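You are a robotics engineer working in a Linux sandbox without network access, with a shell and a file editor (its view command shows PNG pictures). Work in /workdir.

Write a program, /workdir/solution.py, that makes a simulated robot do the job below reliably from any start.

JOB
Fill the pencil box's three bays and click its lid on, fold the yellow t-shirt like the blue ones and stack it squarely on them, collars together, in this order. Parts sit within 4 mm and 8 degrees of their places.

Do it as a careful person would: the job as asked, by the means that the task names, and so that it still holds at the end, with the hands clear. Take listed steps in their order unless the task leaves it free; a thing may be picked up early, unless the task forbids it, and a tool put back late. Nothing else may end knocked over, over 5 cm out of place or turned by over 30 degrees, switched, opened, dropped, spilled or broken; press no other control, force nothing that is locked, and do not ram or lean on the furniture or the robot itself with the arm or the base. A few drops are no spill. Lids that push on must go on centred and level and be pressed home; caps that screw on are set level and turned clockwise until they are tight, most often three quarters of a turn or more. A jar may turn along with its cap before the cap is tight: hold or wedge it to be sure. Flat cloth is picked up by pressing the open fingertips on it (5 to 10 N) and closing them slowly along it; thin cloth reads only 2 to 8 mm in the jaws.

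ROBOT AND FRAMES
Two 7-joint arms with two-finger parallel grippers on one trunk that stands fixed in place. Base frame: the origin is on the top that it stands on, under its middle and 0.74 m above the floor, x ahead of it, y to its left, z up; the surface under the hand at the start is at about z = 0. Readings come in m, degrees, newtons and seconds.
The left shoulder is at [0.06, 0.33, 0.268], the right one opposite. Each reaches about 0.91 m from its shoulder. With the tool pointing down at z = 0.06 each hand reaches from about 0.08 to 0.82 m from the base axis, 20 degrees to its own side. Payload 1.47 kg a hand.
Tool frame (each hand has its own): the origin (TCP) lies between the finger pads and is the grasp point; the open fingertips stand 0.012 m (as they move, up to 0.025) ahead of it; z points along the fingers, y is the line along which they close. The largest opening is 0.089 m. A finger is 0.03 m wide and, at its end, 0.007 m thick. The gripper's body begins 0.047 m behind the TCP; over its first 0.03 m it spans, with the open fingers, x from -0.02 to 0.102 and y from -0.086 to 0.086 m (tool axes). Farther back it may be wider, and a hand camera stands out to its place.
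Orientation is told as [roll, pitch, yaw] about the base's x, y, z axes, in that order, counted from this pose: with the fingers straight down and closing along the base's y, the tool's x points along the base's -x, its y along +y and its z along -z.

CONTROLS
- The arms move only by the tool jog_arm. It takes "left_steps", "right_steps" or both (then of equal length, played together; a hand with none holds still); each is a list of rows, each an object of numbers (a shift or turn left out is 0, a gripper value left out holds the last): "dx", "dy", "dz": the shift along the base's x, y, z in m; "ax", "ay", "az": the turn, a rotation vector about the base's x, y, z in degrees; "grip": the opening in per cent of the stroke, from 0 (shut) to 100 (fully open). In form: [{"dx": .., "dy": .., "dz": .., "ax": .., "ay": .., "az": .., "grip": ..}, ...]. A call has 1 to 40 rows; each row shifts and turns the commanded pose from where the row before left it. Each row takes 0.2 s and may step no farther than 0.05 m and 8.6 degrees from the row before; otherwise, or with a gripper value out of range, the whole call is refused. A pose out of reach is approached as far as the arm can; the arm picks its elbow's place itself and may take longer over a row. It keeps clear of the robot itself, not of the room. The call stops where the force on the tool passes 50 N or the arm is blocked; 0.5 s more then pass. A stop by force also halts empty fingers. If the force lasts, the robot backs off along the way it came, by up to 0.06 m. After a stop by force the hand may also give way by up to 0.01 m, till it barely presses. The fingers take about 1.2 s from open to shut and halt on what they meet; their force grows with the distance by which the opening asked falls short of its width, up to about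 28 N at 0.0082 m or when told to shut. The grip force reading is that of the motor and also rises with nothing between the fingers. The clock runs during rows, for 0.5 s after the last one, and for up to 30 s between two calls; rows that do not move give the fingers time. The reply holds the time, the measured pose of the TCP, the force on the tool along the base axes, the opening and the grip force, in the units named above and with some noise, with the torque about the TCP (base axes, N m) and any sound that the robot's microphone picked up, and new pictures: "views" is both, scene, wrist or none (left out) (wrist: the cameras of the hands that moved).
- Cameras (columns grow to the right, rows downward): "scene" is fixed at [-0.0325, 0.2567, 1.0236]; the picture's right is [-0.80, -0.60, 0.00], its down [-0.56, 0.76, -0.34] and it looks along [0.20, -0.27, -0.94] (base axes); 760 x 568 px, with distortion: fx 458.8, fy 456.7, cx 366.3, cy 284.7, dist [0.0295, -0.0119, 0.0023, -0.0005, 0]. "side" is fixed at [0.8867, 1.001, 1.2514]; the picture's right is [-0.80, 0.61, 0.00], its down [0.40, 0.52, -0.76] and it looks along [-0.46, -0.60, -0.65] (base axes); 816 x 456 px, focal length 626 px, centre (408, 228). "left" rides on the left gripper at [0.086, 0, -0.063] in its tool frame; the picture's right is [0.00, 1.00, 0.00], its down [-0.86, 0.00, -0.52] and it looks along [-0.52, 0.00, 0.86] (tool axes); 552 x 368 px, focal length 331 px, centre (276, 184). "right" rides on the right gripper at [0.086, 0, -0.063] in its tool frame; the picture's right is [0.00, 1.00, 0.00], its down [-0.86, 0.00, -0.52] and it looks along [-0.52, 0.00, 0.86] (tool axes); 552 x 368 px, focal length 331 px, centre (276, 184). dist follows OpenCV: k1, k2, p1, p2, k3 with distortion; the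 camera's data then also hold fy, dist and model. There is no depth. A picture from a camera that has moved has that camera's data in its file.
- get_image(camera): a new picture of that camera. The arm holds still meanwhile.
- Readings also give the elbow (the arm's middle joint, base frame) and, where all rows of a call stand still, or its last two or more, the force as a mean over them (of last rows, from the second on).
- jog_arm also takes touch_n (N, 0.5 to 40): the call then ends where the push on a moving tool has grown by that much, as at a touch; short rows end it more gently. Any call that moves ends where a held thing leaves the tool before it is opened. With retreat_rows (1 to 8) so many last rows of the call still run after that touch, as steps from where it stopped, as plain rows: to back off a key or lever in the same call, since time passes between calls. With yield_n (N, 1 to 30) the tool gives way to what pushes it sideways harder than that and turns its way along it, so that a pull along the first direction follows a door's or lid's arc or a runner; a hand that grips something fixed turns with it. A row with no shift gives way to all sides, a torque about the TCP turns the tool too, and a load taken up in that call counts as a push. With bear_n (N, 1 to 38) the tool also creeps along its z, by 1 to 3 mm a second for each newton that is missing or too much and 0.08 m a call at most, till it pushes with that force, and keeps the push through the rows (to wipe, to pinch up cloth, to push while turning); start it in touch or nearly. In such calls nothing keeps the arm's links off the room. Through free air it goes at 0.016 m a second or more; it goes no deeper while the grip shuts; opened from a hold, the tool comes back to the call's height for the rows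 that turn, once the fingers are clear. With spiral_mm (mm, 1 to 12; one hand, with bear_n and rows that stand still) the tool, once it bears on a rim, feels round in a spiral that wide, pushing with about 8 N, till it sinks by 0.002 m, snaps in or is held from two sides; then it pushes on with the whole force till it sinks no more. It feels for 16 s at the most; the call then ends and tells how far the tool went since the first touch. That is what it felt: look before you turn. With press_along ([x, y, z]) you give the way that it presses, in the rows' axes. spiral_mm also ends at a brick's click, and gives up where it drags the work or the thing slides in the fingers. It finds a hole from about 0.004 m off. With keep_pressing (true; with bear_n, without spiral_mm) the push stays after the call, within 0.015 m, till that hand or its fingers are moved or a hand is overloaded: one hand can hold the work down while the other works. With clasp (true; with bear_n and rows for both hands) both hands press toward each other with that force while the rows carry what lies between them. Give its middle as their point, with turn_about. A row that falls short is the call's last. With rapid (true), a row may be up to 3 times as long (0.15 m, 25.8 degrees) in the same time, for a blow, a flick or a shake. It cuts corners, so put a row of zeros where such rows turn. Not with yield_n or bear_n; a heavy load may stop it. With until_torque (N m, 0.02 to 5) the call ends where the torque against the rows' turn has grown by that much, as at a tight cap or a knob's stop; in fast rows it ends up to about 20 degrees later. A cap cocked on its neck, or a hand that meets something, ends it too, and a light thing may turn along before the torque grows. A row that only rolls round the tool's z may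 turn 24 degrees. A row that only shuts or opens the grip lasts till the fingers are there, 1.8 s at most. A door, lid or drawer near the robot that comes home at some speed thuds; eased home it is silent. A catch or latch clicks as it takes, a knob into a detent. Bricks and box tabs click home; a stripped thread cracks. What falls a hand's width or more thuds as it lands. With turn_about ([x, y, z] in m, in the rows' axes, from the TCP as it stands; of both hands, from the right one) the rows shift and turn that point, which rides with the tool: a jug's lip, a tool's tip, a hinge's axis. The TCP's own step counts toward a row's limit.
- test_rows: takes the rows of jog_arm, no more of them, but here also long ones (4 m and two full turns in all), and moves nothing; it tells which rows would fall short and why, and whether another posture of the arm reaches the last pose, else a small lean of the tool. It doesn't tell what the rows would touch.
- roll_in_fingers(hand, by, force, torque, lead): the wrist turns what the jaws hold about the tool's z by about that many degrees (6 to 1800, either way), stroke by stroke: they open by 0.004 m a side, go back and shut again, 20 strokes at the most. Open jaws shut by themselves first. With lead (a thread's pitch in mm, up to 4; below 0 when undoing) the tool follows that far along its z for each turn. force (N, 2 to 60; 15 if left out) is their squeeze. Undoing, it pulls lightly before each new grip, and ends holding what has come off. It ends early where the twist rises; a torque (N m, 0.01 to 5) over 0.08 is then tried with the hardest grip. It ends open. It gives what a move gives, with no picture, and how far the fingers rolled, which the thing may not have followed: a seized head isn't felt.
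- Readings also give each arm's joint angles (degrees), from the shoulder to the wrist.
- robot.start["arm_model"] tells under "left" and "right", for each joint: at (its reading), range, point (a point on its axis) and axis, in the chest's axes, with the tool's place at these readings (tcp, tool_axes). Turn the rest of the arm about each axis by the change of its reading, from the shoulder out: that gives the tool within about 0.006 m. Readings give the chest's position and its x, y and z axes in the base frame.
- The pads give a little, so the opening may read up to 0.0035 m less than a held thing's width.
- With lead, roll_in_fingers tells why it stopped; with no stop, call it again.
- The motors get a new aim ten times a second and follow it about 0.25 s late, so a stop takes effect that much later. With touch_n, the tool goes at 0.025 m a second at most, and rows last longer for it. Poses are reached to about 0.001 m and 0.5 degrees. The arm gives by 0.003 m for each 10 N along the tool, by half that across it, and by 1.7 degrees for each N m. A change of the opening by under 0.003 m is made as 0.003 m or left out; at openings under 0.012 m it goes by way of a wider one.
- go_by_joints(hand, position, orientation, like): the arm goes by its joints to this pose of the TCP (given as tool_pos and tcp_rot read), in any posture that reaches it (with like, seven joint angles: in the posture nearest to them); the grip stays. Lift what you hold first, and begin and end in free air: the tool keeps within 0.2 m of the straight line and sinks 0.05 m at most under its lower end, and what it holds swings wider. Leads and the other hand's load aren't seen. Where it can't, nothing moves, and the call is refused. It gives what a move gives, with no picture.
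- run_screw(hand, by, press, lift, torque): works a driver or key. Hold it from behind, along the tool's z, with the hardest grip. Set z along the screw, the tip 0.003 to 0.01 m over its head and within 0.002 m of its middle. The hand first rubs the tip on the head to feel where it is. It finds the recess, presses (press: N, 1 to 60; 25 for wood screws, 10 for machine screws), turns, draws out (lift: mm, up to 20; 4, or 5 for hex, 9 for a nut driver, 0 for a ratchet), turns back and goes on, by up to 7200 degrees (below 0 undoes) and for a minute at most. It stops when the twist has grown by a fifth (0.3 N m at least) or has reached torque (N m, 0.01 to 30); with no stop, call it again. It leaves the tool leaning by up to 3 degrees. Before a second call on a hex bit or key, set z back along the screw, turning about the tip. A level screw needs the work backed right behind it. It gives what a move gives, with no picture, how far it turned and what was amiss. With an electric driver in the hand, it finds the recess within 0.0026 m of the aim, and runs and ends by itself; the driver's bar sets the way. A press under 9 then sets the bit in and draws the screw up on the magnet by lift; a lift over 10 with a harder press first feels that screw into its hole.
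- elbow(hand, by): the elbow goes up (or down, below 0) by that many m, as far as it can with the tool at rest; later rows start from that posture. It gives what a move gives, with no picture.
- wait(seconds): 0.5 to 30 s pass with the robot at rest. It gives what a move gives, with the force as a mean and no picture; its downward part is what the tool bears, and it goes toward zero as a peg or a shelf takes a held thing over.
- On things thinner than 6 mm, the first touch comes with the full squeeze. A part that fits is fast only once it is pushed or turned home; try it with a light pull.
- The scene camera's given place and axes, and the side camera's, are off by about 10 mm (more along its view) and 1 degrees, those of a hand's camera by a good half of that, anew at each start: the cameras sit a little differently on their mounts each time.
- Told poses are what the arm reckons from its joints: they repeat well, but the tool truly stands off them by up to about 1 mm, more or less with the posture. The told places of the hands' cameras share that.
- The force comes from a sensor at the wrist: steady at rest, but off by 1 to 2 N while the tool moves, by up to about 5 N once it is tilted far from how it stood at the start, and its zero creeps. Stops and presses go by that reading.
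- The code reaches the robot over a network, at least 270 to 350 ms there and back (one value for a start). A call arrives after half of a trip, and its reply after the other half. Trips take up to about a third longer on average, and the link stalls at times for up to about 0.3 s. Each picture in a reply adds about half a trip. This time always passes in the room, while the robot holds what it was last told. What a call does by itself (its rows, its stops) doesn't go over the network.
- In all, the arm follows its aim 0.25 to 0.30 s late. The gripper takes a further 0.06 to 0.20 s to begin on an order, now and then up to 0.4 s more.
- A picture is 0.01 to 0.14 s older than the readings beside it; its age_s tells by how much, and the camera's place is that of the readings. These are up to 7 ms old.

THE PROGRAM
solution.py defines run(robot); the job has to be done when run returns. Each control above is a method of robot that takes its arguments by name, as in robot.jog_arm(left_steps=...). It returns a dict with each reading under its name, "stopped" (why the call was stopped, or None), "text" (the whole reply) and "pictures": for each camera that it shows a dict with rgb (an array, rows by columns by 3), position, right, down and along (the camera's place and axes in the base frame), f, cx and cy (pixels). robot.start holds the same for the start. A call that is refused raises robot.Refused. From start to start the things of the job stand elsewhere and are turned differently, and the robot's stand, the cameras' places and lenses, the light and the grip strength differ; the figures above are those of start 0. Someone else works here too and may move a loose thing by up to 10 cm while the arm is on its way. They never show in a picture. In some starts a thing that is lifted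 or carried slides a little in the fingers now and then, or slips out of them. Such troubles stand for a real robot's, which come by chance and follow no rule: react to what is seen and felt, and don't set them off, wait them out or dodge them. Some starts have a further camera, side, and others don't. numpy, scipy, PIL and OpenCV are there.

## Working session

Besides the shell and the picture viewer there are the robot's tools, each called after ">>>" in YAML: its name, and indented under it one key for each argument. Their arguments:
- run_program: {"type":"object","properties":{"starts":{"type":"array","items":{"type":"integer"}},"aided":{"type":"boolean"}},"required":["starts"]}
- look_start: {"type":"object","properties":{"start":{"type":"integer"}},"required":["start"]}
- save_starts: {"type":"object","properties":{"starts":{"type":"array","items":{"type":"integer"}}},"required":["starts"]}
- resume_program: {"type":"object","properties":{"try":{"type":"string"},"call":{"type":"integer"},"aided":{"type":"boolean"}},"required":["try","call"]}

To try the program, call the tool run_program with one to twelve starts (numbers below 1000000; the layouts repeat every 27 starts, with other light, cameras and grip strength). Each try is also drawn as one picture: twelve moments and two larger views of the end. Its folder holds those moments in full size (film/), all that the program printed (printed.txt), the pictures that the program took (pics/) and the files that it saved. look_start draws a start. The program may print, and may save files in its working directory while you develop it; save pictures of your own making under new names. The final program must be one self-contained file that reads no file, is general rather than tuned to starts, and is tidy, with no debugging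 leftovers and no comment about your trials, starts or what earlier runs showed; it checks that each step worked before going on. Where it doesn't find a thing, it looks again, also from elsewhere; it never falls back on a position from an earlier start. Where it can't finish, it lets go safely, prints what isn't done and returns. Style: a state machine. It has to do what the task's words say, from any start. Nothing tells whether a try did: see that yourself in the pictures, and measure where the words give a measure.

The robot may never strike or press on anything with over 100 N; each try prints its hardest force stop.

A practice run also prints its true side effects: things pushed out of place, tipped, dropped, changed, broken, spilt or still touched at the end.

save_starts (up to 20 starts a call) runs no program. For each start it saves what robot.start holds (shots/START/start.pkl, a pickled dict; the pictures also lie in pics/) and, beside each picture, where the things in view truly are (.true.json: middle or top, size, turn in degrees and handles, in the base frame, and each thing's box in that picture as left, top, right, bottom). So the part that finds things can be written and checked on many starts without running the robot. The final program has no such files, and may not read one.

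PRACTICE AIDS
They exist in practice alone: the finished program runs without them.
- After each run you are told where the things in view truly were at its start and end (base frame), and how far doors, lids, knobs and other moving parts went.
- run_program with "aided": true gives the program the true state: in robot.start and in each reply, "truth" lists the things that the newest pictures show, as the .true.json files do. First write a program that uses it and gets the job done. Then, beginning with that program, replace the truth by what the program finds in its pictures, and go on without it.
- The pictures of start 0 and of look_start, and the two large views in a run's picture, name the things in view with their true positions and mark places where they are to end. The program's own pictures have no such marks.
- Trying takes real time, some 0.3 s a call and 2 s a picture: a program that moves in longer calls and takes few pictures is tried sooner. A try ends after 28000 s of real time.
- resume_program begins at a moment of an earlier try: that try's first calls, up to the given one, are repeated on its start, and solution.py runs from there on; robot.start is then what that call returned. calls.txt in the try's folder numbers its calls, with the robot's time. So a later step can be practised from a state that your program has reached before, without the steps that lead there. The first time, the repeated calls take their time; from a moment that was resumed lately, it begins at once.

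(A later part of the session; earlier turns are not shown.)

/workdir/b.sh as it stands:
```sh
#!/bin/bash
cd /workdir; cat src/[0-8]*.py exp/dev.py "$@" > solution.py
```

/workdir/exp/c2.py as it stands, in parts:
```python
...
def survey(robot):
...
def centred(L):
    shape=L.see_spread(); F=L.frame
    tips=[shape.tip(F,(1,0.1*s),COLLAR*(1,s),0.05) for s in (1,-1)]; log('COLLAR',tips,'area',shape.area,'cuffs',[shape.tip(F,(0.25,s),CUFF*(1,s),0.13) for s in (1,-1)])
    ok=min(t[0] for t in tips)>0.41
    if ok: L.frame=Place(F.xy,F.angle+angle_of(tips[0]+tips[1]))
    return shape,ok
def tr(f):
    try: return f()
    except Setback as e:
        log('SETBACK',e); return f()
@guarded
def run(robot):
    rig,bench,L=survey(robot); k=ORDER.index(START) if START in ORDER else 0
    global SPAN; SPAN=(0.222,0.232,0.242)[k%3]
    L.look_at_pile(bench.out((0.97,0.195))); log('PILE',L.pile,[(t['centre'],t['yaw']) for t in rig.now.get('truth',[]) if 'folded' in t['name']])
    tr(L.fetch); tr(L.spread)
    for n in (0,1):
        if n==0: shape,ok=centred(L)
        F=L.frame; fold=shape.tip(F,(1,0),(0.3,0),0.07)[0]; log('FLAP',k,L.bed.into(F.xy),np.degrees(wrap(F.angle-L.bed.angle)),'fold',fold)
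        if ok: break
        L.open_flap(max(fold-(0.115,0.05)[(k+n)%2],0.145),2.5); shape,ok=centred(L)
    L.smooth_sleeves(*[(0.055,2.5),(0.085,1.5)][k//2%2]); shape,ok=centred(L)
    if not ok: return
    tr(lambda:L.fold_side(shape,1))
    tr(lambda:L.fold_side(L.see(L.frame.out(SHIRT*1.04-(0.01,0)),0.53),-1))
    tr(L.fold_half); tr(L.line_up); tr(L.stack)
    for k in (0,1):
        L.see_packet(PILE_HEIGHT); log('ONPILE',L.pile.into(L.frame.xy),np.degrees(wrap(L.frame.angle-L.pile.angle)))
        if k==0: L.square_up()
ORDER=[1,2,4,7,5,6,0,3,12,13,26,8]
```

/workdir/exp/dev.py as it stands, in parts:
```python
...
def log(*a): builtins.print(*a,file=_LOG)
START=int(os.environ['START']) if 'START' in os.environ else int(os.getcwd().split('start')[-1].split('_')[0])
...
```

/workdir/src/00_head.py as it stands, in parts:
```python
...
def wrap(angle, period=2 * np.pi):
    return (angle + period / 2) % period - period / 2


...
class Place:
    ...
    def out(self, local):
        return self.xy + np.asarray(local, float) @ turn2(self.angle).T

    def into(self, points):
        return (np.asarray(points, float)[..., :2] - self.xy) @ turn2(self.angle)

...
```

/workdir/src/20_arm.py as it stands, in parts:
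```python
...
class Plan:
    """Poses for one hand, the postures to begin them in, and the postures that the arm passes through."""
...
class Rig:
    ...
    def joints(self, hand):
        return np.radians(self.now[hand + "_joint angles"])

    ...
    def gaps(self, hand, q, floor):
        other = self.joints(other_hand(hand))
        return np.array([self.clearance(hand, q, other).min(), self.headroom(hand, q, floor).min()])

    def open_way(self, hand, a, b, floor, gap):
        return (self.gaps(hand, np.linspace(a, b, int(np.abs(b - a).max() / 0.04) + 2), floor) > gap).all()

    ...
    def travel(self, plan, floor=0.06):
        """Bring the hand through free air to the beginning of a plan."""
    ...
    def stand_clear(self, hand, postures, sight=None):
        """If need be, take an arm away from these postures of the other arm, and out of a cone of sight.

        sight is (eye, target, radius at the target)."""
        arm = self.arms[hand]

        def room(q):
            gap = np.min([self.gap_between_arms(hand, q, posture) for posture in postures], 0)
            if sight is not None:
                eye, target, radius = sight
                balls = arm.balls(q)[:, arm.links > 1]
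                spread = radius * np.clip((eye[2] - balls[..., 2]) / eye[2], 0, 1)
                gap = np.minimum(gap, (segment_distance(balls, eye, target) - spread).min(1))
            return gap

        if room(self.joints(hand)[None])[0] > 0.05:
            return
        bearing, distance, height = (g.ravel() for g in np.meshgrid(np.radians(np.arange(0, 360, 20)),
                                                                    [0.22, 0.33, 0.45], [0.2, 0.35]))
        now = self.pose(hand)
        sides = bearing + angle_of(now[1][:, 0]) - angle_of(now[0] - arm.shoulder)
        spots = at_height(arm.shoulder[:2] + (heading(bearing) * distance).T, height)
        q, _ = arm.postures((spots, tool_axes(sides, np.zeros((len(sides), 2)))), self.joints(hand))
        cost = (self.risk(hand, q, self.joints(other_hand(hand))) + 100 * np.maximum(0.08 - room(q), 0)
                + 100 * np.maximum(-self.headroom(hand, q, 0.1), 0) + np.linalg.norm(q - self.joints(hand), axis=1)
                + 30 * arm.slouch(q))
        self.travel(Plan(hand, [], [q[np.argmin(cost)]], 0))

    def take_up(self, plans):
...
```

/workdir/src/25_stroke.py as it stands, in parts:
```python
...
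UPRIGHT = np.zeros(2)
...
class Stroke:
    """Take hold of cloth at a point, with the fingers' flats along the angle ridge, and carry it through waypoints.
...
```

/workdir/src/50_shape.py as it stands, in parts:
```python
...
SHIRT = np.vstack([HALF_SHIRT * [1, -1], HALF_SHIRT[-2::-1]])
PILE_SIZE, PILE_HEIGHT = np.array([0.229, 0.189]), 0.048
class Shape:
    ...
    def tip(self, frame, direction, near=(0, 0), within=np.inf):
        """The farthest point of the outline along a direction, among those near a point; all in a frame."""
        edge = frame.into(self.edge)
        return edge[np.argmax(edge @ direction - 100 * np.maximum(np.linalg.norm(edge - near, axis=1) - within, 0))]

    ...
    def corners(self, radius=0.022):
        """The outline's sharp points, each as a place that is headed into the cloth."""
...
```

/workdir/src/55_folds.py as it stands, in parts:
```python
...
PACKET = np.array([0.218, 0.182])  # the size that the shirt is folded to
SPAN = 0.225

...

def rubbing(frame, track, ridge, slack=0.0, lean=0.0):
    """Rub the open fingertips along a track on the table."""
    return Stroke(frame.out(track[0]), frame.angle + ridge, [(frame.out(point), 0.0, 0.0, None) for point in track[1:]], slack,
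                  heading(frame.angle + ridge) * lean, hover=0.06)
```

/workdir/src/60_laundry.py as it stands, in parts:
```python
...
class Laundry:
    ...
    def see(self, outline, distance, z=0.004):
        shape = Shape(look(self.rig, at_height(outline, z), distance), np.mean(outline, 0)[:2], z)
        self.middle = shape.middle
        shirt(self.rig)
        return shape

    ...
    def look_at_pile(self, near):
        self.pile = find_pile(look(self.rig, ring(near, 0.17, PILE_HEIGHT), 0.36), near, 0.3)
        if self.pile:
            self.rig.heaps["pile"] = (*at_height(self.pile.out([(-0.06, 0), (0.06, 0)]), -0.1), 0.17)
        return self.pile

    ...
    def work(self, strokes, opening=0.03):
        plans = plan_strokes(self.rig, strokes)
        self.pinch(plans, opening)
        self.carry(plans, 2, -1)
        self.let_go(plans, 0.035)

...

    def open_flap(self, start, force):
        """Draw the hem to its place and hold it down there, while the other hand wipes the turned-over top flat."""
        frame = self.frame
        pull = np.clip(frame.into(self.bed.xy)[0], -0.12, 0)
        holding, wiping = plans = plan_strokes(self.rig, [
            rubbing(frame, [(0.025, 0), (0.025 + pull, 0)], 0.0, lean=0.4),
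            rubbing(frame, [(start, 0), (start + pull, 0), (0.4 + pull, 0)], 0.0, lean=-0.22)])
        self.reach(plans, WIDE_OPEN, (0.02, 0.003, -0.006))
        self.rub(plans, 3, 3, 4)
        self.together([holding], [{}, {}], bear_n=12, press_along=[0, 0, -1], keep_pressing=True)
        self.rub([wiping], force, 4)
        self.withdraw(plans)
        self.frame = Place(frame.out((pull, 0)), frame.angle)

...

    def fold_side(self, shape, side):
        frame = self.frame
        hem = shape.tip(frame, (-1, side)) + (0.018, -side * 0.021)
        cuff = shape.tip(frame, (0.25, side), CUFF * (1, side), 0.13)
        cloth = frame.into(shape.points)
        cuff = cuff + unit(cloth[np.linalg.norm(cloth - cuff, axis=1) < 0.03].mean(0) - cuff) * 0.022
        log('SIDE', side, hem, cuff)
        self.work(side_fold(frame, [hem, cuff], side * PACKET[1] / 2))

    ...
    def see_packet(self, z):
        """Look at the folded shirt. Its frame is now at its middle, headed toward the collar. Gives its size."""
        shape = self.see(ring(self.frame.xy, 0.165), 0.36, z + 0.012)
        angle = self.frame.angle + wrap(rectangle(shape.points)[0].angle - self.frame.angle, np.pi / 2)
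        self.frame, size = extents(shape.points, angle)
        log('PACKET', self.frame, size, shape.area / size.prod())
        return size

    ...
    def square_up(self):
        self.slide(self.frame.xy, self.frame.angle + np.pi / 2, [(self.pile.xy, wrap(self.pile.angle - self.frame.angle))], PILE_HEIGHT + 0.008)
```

View /workdir/view/a.png

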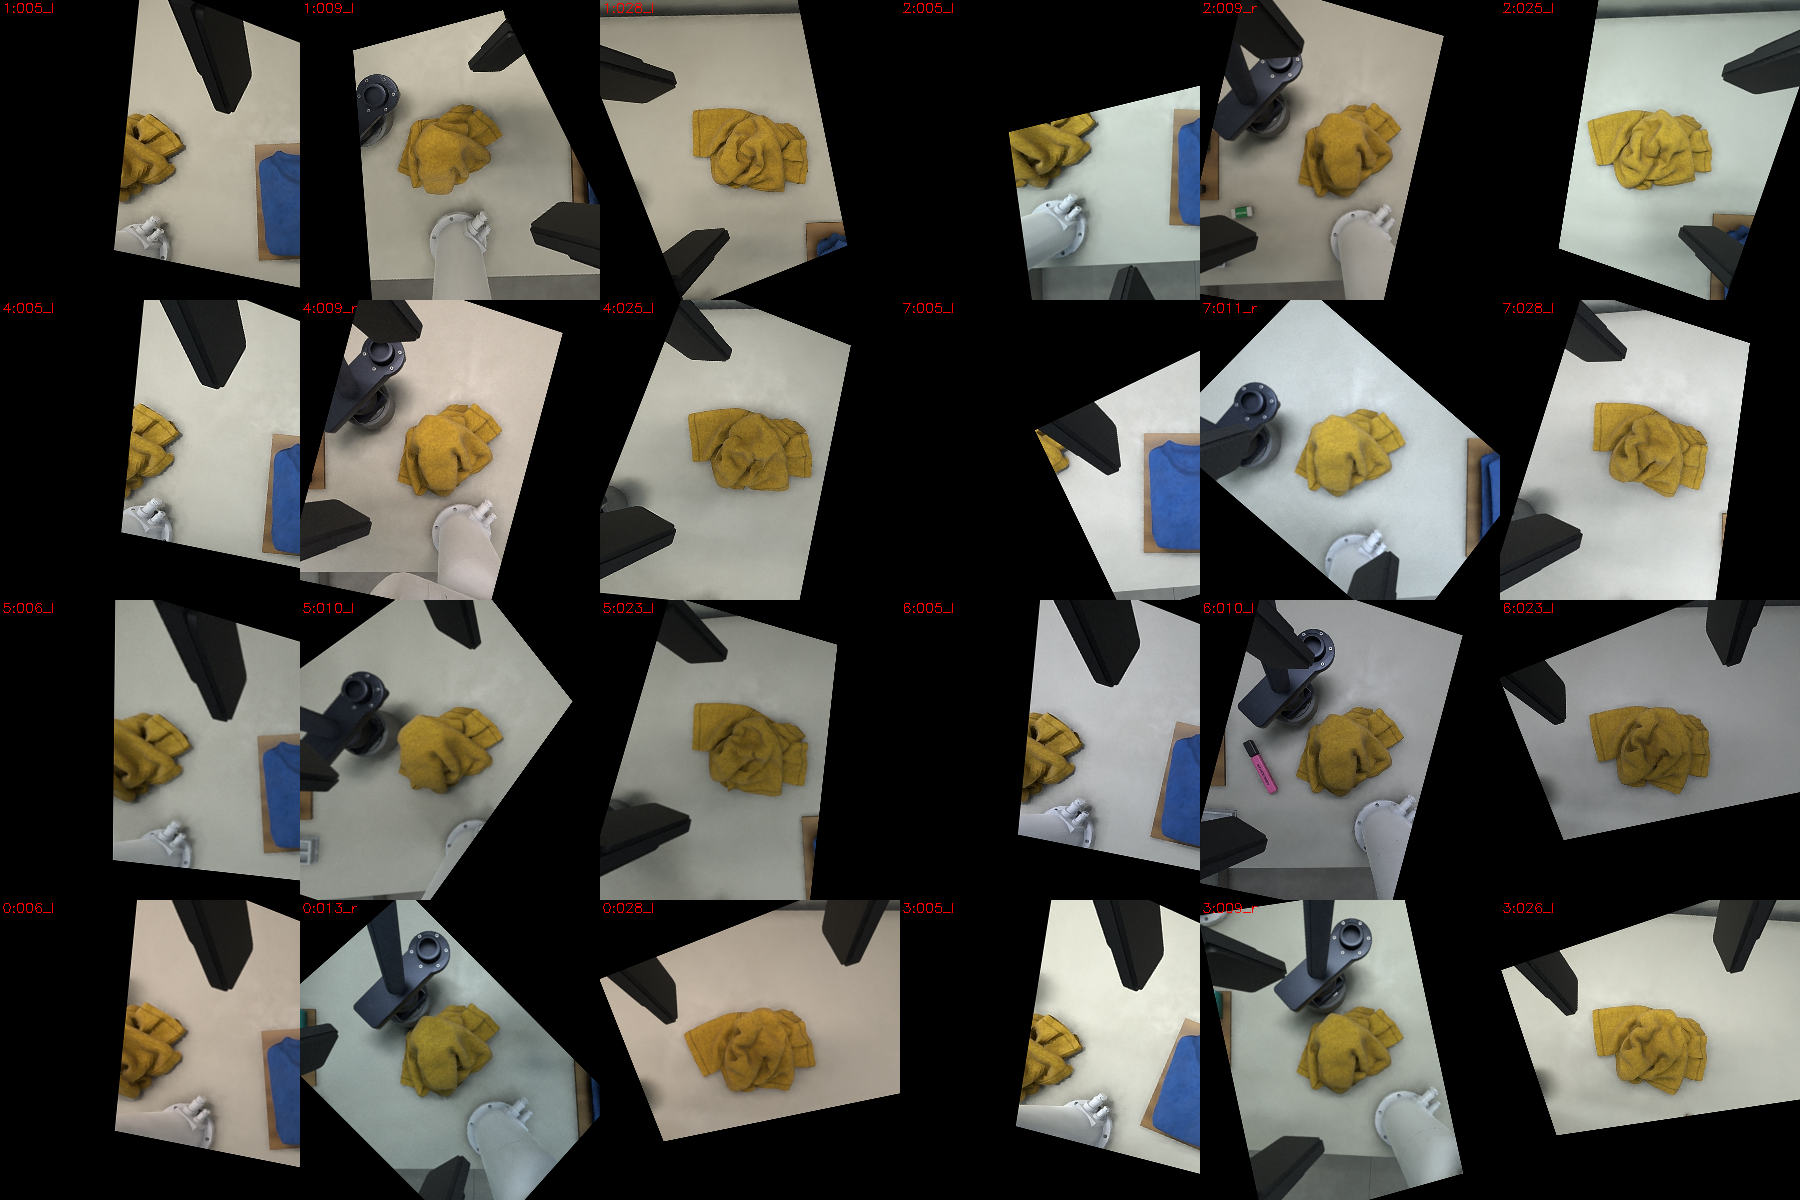

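```bash
cd /workdir && rm -f view/a.png && SEL='slice(3,4)' COLS=4 python3 tools/looks.py view/a.png 420 0.3 018 1 2 4 7 5 6 0 3 8
```

```text
(no output)
```

View /workdir/view/a.png

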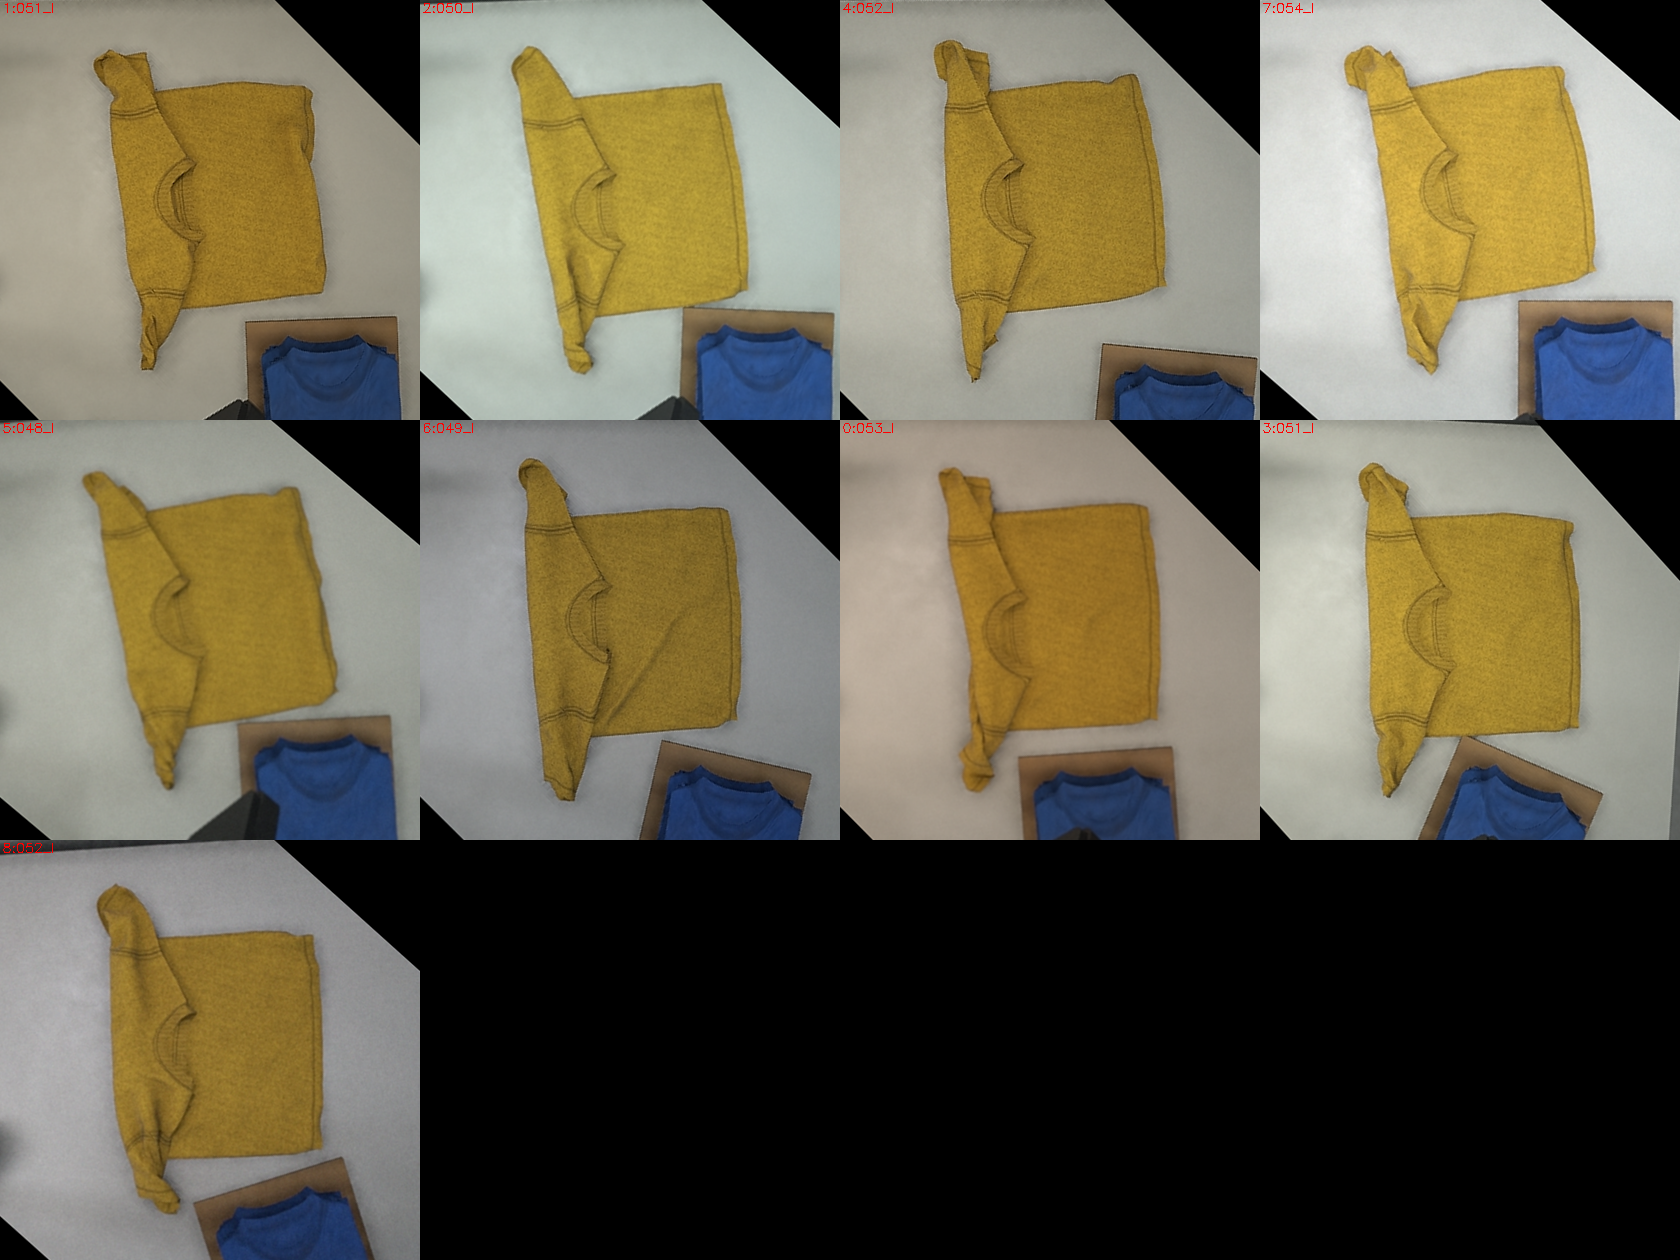

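```bash
cd /workdir && python3 - <<'E'
import re
p='src/55_folds.py'; s=open(p).read()
s=s.replace("SPAN = 0.225","SPAN = 0.232")
i=s.index("def rubbing")
s=s[:i]+'''def hem_lift(frame, corners, fold, bed, top, over):
    """Stand the body up by its hem, so that the turned-over top falls flat, and lay it back on the bed."""
    half = np.linalg.norm(corners[0] - corners[1]) / 2
    strokes = []
    for x, y in corners:
        up = [(frame.out((fold + dx, y)), z) for dx, z in ((-0.21, 0.15), (-0.11, 0.25), (over, top))]
        down = [(bed.out((to, np.sign(y) * half)), z) for to, z in ((0.2, 0.25), (0.08, 0.15), (0.02, 0.06), (0.01, 0.012))]
        strokes.append(Stroke(frame.out((x, y)), frame.angle + np.pi / 2, [(*point, 0.0, UPRIGHT) for point in up + down], 0.8))
    return strokes
'''
open(p,'w').write(s)
p='src/60_laundry.py'; s=open(p).read()
i=s.index("    def open_flap"); j=s.index("    def fold_side")
s=s[:i]+'''    def hem_corner(self, shape, side):
        return shape.tip(self.frame, (-1, side)) + (0.018, -side * 0.021)

    def open_flap(self, shape, top, over):
        fold = shape.tip(self.frame, (1, 0), (0.3, 0), 0.07)[0]
        self.work(hem_lift(self.frame, [self.hem_corner(shape, side) for side in (1, -1)], fold, self.bed, top, over))
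        self.frame = self.bed

'''+s[j:]
s=s.replace("hem = shape.tip(frame, (-1, side)) + (0.018, -side * 0.021)\n        cuff","hem = self.hem_corner(shape, side)\n        cuff")
open(p,'w').write(s)
s=open('exp/c2.py').read()
i=s.index("@guarded")
s=s[:i]+'''@guarded
def run(robot):
    rig,bench,L=survey(robot); k=ORDER.index(START) if START in ORDER else 0
    L.look_at_pile(bench.out((0.97,0.195))); log('PILE',L.pile,[(t['centre'],t['yaw']) for t in rig.now.get('truth',[]) if 'folded' in t['name']])
    tr(L.fetch); tr(L.spread)
    shape,ok=centred(L)
    for n in (0,1):
        F=L.frame; fold=shape.tip(F,(1,0),(0.3,0),0.07)[0]; V=[(0.26,0.06),(0.30,0.04),(0.34,0.04)][(k+n)%3]; log('FLAP',k,V,L.bed.into(F.xy),np.degrees(wrap(F.angle-L.bed.angle)),'fold',fold)
        if ok: break
        tr(lambda:L.open_flap(shape,*V)); shape,ok=centred(L)
    if not ok: return
    tr(lambda:L.fold_side(shape,1))
    tr(lambda:L.fold_side(L.see(L.frame.out(SHIRT*1.04-(0.01,0)),0.53),-1))
    tr(L.fold_half); tr(L.line_up); tr(L.stack)
    for k in (0,1):
        L.see_packet(PILE_HEIGHT); log('ONPILE',L.pile.into(L.frame.xy),np.degrees(wrap(L.frame.angle-L.pile.angle)))
        if k==0: L.square_up()
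ORDER=[1,2,4,7,5,6,0,3,8,12,13,26]
'''
open('exp/c3.py','w').write(s)
E
./b.sh exp/c3.py && python3 tools/mock2.py 1 5 0 12 26 2>&1 | grep -v '^  #' | grep -v "shirt {" | cut -c1-220
```

```text
===== 1
PILE (-0.2899, 0.5303, -135.0 deg) []
PLANS [('l', 0.7, [12, 6, 3])]
PLANS [('r', 2.3, [0, 17, 61, 46, 32, 17]), ('l', 0.2, [0, 0, 0, 0, 0, 17])]
COLLAR [array([0.27074796, 0.05385218]), array([ 0.27015209, -0.05534784])] area 0.0889245 cuffs [array([0.26984083, 0.24255215]), array([ 0.26805916, -0.24254792])]
FLAP 0 (0.26, 0.06) [ 0.03955226 -0.00124707] 0.1279374849705732 fold 0.270750509527411
PLANS [('l', 0.1, [0, 0, 0, 0, 0, 0, 0, 0]), ('r', 6.9, [35, 17, 8, 4, 2, 17, 32, 32])]
Traceback (most recent call last):
  File "<string>", line 1739, in run
  File "<string>", line 1777, in run
  File "<string>", line 1759, in centred
  File "<string>", line 1531, in see_spread
  File "/workdir/tools/mock2.py", line 16, in see
    G['look'](self.rig,G['at_height'](outline,z),distance)
    ~~~~~~~~~^^^^^^^^^^^^^^^^^^^^^^^^^^^^^^^^^^^^^^^^^^^^^
  File "<string>", line 777, in look
  File "<string>", line 629, in stand_clear
  File "<string>", line 591, in travel
  File "<string>", line 529, in joint_route
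Refusal: no free way for the right arm

cpu 12.237425565719604
===== 5
PILE (-0.2546, 0.4950, -135.0 deg) []
PLANS [('l', 0.6, [11, 5, 3])]
PLANS [('r', 2.3, [0, 17, 61, 46, 32, 17]), ('l', 0.2, [0, 0, 0, 0, 0, 17])]
COLLAR [array([0.27074796, 0.05385218]), array([ 0.27015209, -0.05534784])] area 0.0889245 cuffs [array([0.26984083, 0.24255215]), array([ 0.26805916, -0.24254792])]
FLAP 4 (0.3, 0.04) [ 0.03955226 -0.00124707] 0.1279374849705732 fold 0.270750509527411
PLANS [('l', 0.1, [0, 0, 0, 0, 0, 0, 0, 0]), ('r', 6.9, [35, 17, 8, 4, 2, 17, 32, 32])]
COLLAR [array([0.4374283 , 0.05253847]), array([ 0.43767354, -0.05246124])] area 0.14780025 cuffs [array([0.32296267, 0.25177167]), array([ 0.3229384 , -0.25162976])]
FLAP 4 (0.34, 0.04) [-0.00034089 -0.00086758] 0.0013399435664827642 fold 0.42465162805656703
SIDE 1 [0.01900009 0.13461932] [0.31762715 0.23040553]
PLANS [('l', 0.2, [0, 4, 12, 22, 31]), ('r', 4.7, [24, 15, 16, 16, 0])]
SIDE -1 [ 0.01966237 -0.13714009] [ 0.31736496 -0.23114502]
PLANS [('l', 1.9, [23, 14, 18, 18, 18]), ('r', 2.8, [36, 8, 14, 0, 18])]
HALF {(1, 1): array([0.41430078, 0.08879305]), (1, -1): array([ 0.41590328, -0.0903038 ]), (-1, 1): array([0.00180182, 0.08786603]), (-1, -1): array([ 0.00130365, -0.09093554])}
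PLANS [('l', 0.5, [12, 16, 20, 34, 36]), ('r', 2.1, [36, 32, 32, 17, 32])]
PACKET (-0.4480, 0.2247, 142.5 deg) [0.22163464 0.1811439 ] 1.000198959445394
PLANS [('l', 0.1, [0, 0])]
PACKET (-0.4533, 0.2962, -134.5 deg) [0.22165021 0.18130923] 1.0000565329314222
PLANS [('l', 0.2, [0, 8, 18, 23, 26])]
PACKET (-0.2553, 0.4942, -134.5 deg) [0.22165021 0.18130923] 1.0000565329314222
ONPILE [1.06066017e-03 1.94701031e-19] 0.49999999999999434
PLANS [('l', 0.2, [0, 0])]
PACKET (-0.2561, 0.4935, -134.5 deg) [0.22166446 0.18130908] 1.0002170190684319
ONPILE [ 2.12132034e-03 -3.88671022e-17] 0.49999999999999434
cpu 28.838714838027954
===== 0
PILE (-0.2192, 0.4596, -135.0 deg) []
PLANS [('l', 1.2, [12, 18, 9])]
PLANS [('r', 2.3, [0, 17, 61, 46, 32, 32]), ('l', 0.2, [0, 0, 0, 0, 0, 17])]
COLLAR [array([0.27074796, 0.05385218]), array([ 0.27015209, -0.05534784])] area 0.0889245 cuffs [array([0.26984083, 0.24255215]), array([ 0.26805916, -0.24254792])]
FLAP 6 (0.26, 0.06) [ 0.03955226 -0.00124707] 0.1279374849705732 fold 0.270750509527411
PLANS [('l', 0.1, [0, 0, 0, 0, 0, 0, 0, 0]), ('r', 6.8, [35, 17, 8, 4, 2, 17, 32, 32])]
COLLAR [array([0.4374283 , 0.05253847]), array([ 0.43767354, -0.05246124])] area 0.14780025 cuffs [array([0.32296267, 0.25177167]), array([ 0.3229384 , -0.25162976])]
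FLAP 6 (0.3, 0.04) [-0.00034089 -0.00086758] 0.0013399435664827642 fold 0.42465162805656703
SIDE 1 [0.01900009 0.13461932] [0.31763111 0.23040454]
PLANS [('l', 0.3, [0, 4, 12, 22, 31]), ('r', 4.8, [24, 15, 16, 16, 0])]
SIDE -1 [ 0.01966237 -0.13714009] [ 0.31734781 -0.23114921]
PLANS [('l', 1.9, [23, 14, 18, 18, 18]), ('r', 2.8, [36, 8, 14, 0, 18])]
HALF {(1, 1): array([0.41430078, 0.08879305]), (1, -1): array([ 0.41590328, -0.0903038 ]), (-1, 1): array([0.00180182, 0.08786603]), (-1, -1): array([ 0.00130365, -0.09093554])}
PLANS [('l', 0.5, [12, 16, 20, 34, 36]), ('r', 2.1, [36, 32, 32, 17, 32])]
PACKET (-0.4480, 0.2247, 142.5 deg) [0.22163464 0.1811439 ] 1.0001989594453948
PLANS [('l', 0.1, [0, 0])]
PACKET (-0.4179, 0.2609, -134.5 deg) [0.22165021 0.18130923] 1.0000565329314222
PLANS [('l', 0.4, [0, 17, 21, 28, 17])]
PACKET (-0.2200, 0.4589, -134.5 deg) [0.22165021 0.18130923] 1.0000565329314217
ONPILE [1.06066017e-03 3.94428197e-17] 0.49999999999999434
PLANS [('l', 0.1, [0, 0])]
PACKET (-0.2207, 0.4581, -134.5 deg) [0.22166446 0.18130908] 1.0002170190684319
ONPILE [ 2.12132034e-03 -3.88671022e-17] 0.49999999999999434
cpu 30.527973175048828
===== 12
PILE (-0.2475, -0.1485, -45.0 deg) []
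PLANS [('r', 0.8, [0, 0, 0])]
PLANS [('l', 0.2, [0, 0, 0, 0, 0, 17]), ('r', 1.6, [0, 0, 32, 46, 23, 11])]
COLLAR [array([0.27086222, 0.0504698 ]), array([ 0.27053389, -0.0550214 ])] area 0.0888165 cuffs [array([0.26900589, 0.24211479]), array([ 0.26849406, -0.24441474])]
FLAP 9 (0.26, 0.06) [0.04124763 0.00017128] 0.0242589042814305 fold 0.2708622200094447
PLANS [('r', 0.5, [0, 0, 0, 0, 0, 0, 0, 0]), ('l', 0.1, [0, 0, 0, 0, 0, 0, 0, 0])]
COLLAR [array([0.43662057, 0.05254526]), array([ 0.43704279, -0.05164722])] area 0.14801625000000002 cuffs [array([0.32168309, 0.25236987]), array([ 0.32275682, -0.25240071])]
FLAP 9 (0.3, 0.04) [ 1.39207833e-03 -8.03127120e-06] 0.08315346118482492 fold 0.4233378737764919
SIDE 1 [0.02030285 0.13710774] [0.31682566 0.23064236]
PLANS [('l', 0.7, [11, 7, 12, 22, 22]), ('r', 0.2, [0, 4, 12, 22, 31])]
SIDE -1 [ 0.0211368  -0.13566125] [ 0.31836793 -0.23103107]
PLANS [('l', 0.2, [0, 4, 12, 22, 31]), ('r', 0.8, [12, 8, 13, 17, 17])]
HALF {(1, 1): array([0.41588653, 0.09001635]), (1, -1): array([ 0.41556744, -0.09008334]), (-1, 1): array([0.00396667, 0.09114595]), (-1, -1): array([ 0.00364758, -0.08895374])}
PLANS [('r', 0.3, [23, 22, 23, 27, 17]), ('l', 3.0, [12, 17, 32, 32, 32])]
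PACKET (0.4629, 0.1004, 30.2 deg) [0.22095007 0.18137136] 1.0000744898565577
PLANS [('r', 0.1, [0, 0])]
PACKET (0.2630, -0.1097, 10.2 deg) [0.22115336 0.18119919] 1.0001045997832323
PLANS [('r', 0.8, [12, 12, 12, 10, 16, 22, 25])]
PACKET (-0.2482, -0.1492, -45.0 deg) [0.22070303 0.18213356] 0.9998027527127358
ONPILE [ 1.95438067e-17 -1.06066017e-03] 0.0
PLANS [('r', 0.1, [0, 0])]
PACKET (-0.2490, -0.1500, -45.0 deg) [0.22070303 0.18213356] 0.9998027527127356
ONPILE [ 1.95677814e-17 -2.12132034e-03] 0.0
cpu 12.193433284759521
===== 26
PILE (-0.1768, -0.0778, -45.0 deg) []
PLANS [('r', 0.1, [0, 0, 0])]
PLANS [('l', 0.3, [0, 0, 0, 0, 0, 17]), ('r', 1.6, [0, 0, 32, 46, 23, 11])]
COLLAR [array([0.27086222, 0.0504698 ]), array([ 0.27053389, -0.0550214 ])] area 0.0888165 cuffs [array([0.26900589, 0.24211479]), array([ 0.26849406, -0.24441474])]
FLAP 11 (0.34, 0.04) [0.04124763 0.00017128] 0.0242589042814305 fold 0.2708622200094447
PLANS [('r', 0.5, [0, 0, 0, 0, 0, 0, 0, 0]), ('l', 0.1, [0, 0, 0, 0, 0, 0, 0, 0])]
COLLAR [array([0.43662057, 0.05254526]), array([ 0.43704279, -0.05164722])] area 0.14801625000000002 cuffs [array([0.32168309, 0.25236987]), array([ 0.32275682, -0.25240071])]
FLAP 11 (0.26, 0.06) [ 1.39207833e-03 -8.03127120e-06] 0.08315346118482492 fold 0.4233378737764919
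SIDE 1 [0.02030285 0.13710774] [0.31682566 0.23064236]
PLANS [('l', 0.7, [11, 7, 12, 22, 22]), ('r', 0.2, [0, 4, 12, 22, 31])]
SIDE -1 [ 0.0211368  -0.13566125] [ 0.31836793 -0.23103107]
PLANS [('l', 0.2, [0, 4, 12, 22, 31]), ('r', 0.8, [12, 8, 13, 17, 17])]
HALF {(1, 1): array([0.41588653, 0.09001635]), (1, -1): array([ 0.41556744, -0.09008334]), (-1, 1): array([0.00396667, 0.09114595]), (-1, -1): array([ 0.00364758, -0.08895374])}
PLANS [('r', 0.3, [23, 22, 23, 27, 17]), ('l', 3.0, [12, 17, 32, 32, 32])]
PACKET (0.4629, 0.1004, 30.2 deg) [0.22095007 0.18137136] 1.0000744898565577
PLANS [('r', 0.1, [0, 0])]
PACKET (0.2630, -0.1095, 10.2 deg) [0.22115336 0.18119919] 1.0001045997832327
PLANS [('r', 1.3, [12, 12, 12, 10, 32, 30, 29])]
PACKET (-0.1775, -0.0785, -45.0 deg) [0.22070303 0.18213356] 0.9998027527127358
ONPILE [-9.89542692e-18 -1.06066017e-03] 0.0
PLANS [('r', 0.2, [0, 0])]
PACKET (-0.1783, -0.0793, -45.0 deg) [0.22070303 0.18213356] 0.9998027527127356
ONPILE [-9.87145216e-18 -2.12132034e-03] 0.0
cpu 12.367387056350708
```

```bash
cd /workdir && python3 - <<'E'
p='src/20_arm.py'; s=open(p).read()
s=s.replace('''        self.travel(Plan(hand, [], [q[np.argmin(cost)]], 0))
''','''        goals = q[np.argsort(cost)[:12]][np.sort(cost)[:12] < cost.min() + 1.5]
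        gap = np.minimum([0.03, 0.01], self.gaps(hand, self.joints(hand)[None], 0.06)) - 0.004
        direct = (goal for goal in goals if self.open_way(hand, self.joints(hand), goal, 0.06, gap))
        self.travel(Plan(hand, [], [next(direct, q[np.argmin(cost)])], 0))
''')
open(p,'w').write(s)
E
./b.sh exp/c3.py && python3 tools/mock2.py 1 2 2>&1 | grep -v "shirt {" | cut -c1-220 | grep -B14 -A14 Traceback | head -80
```

```text
(no output)
```

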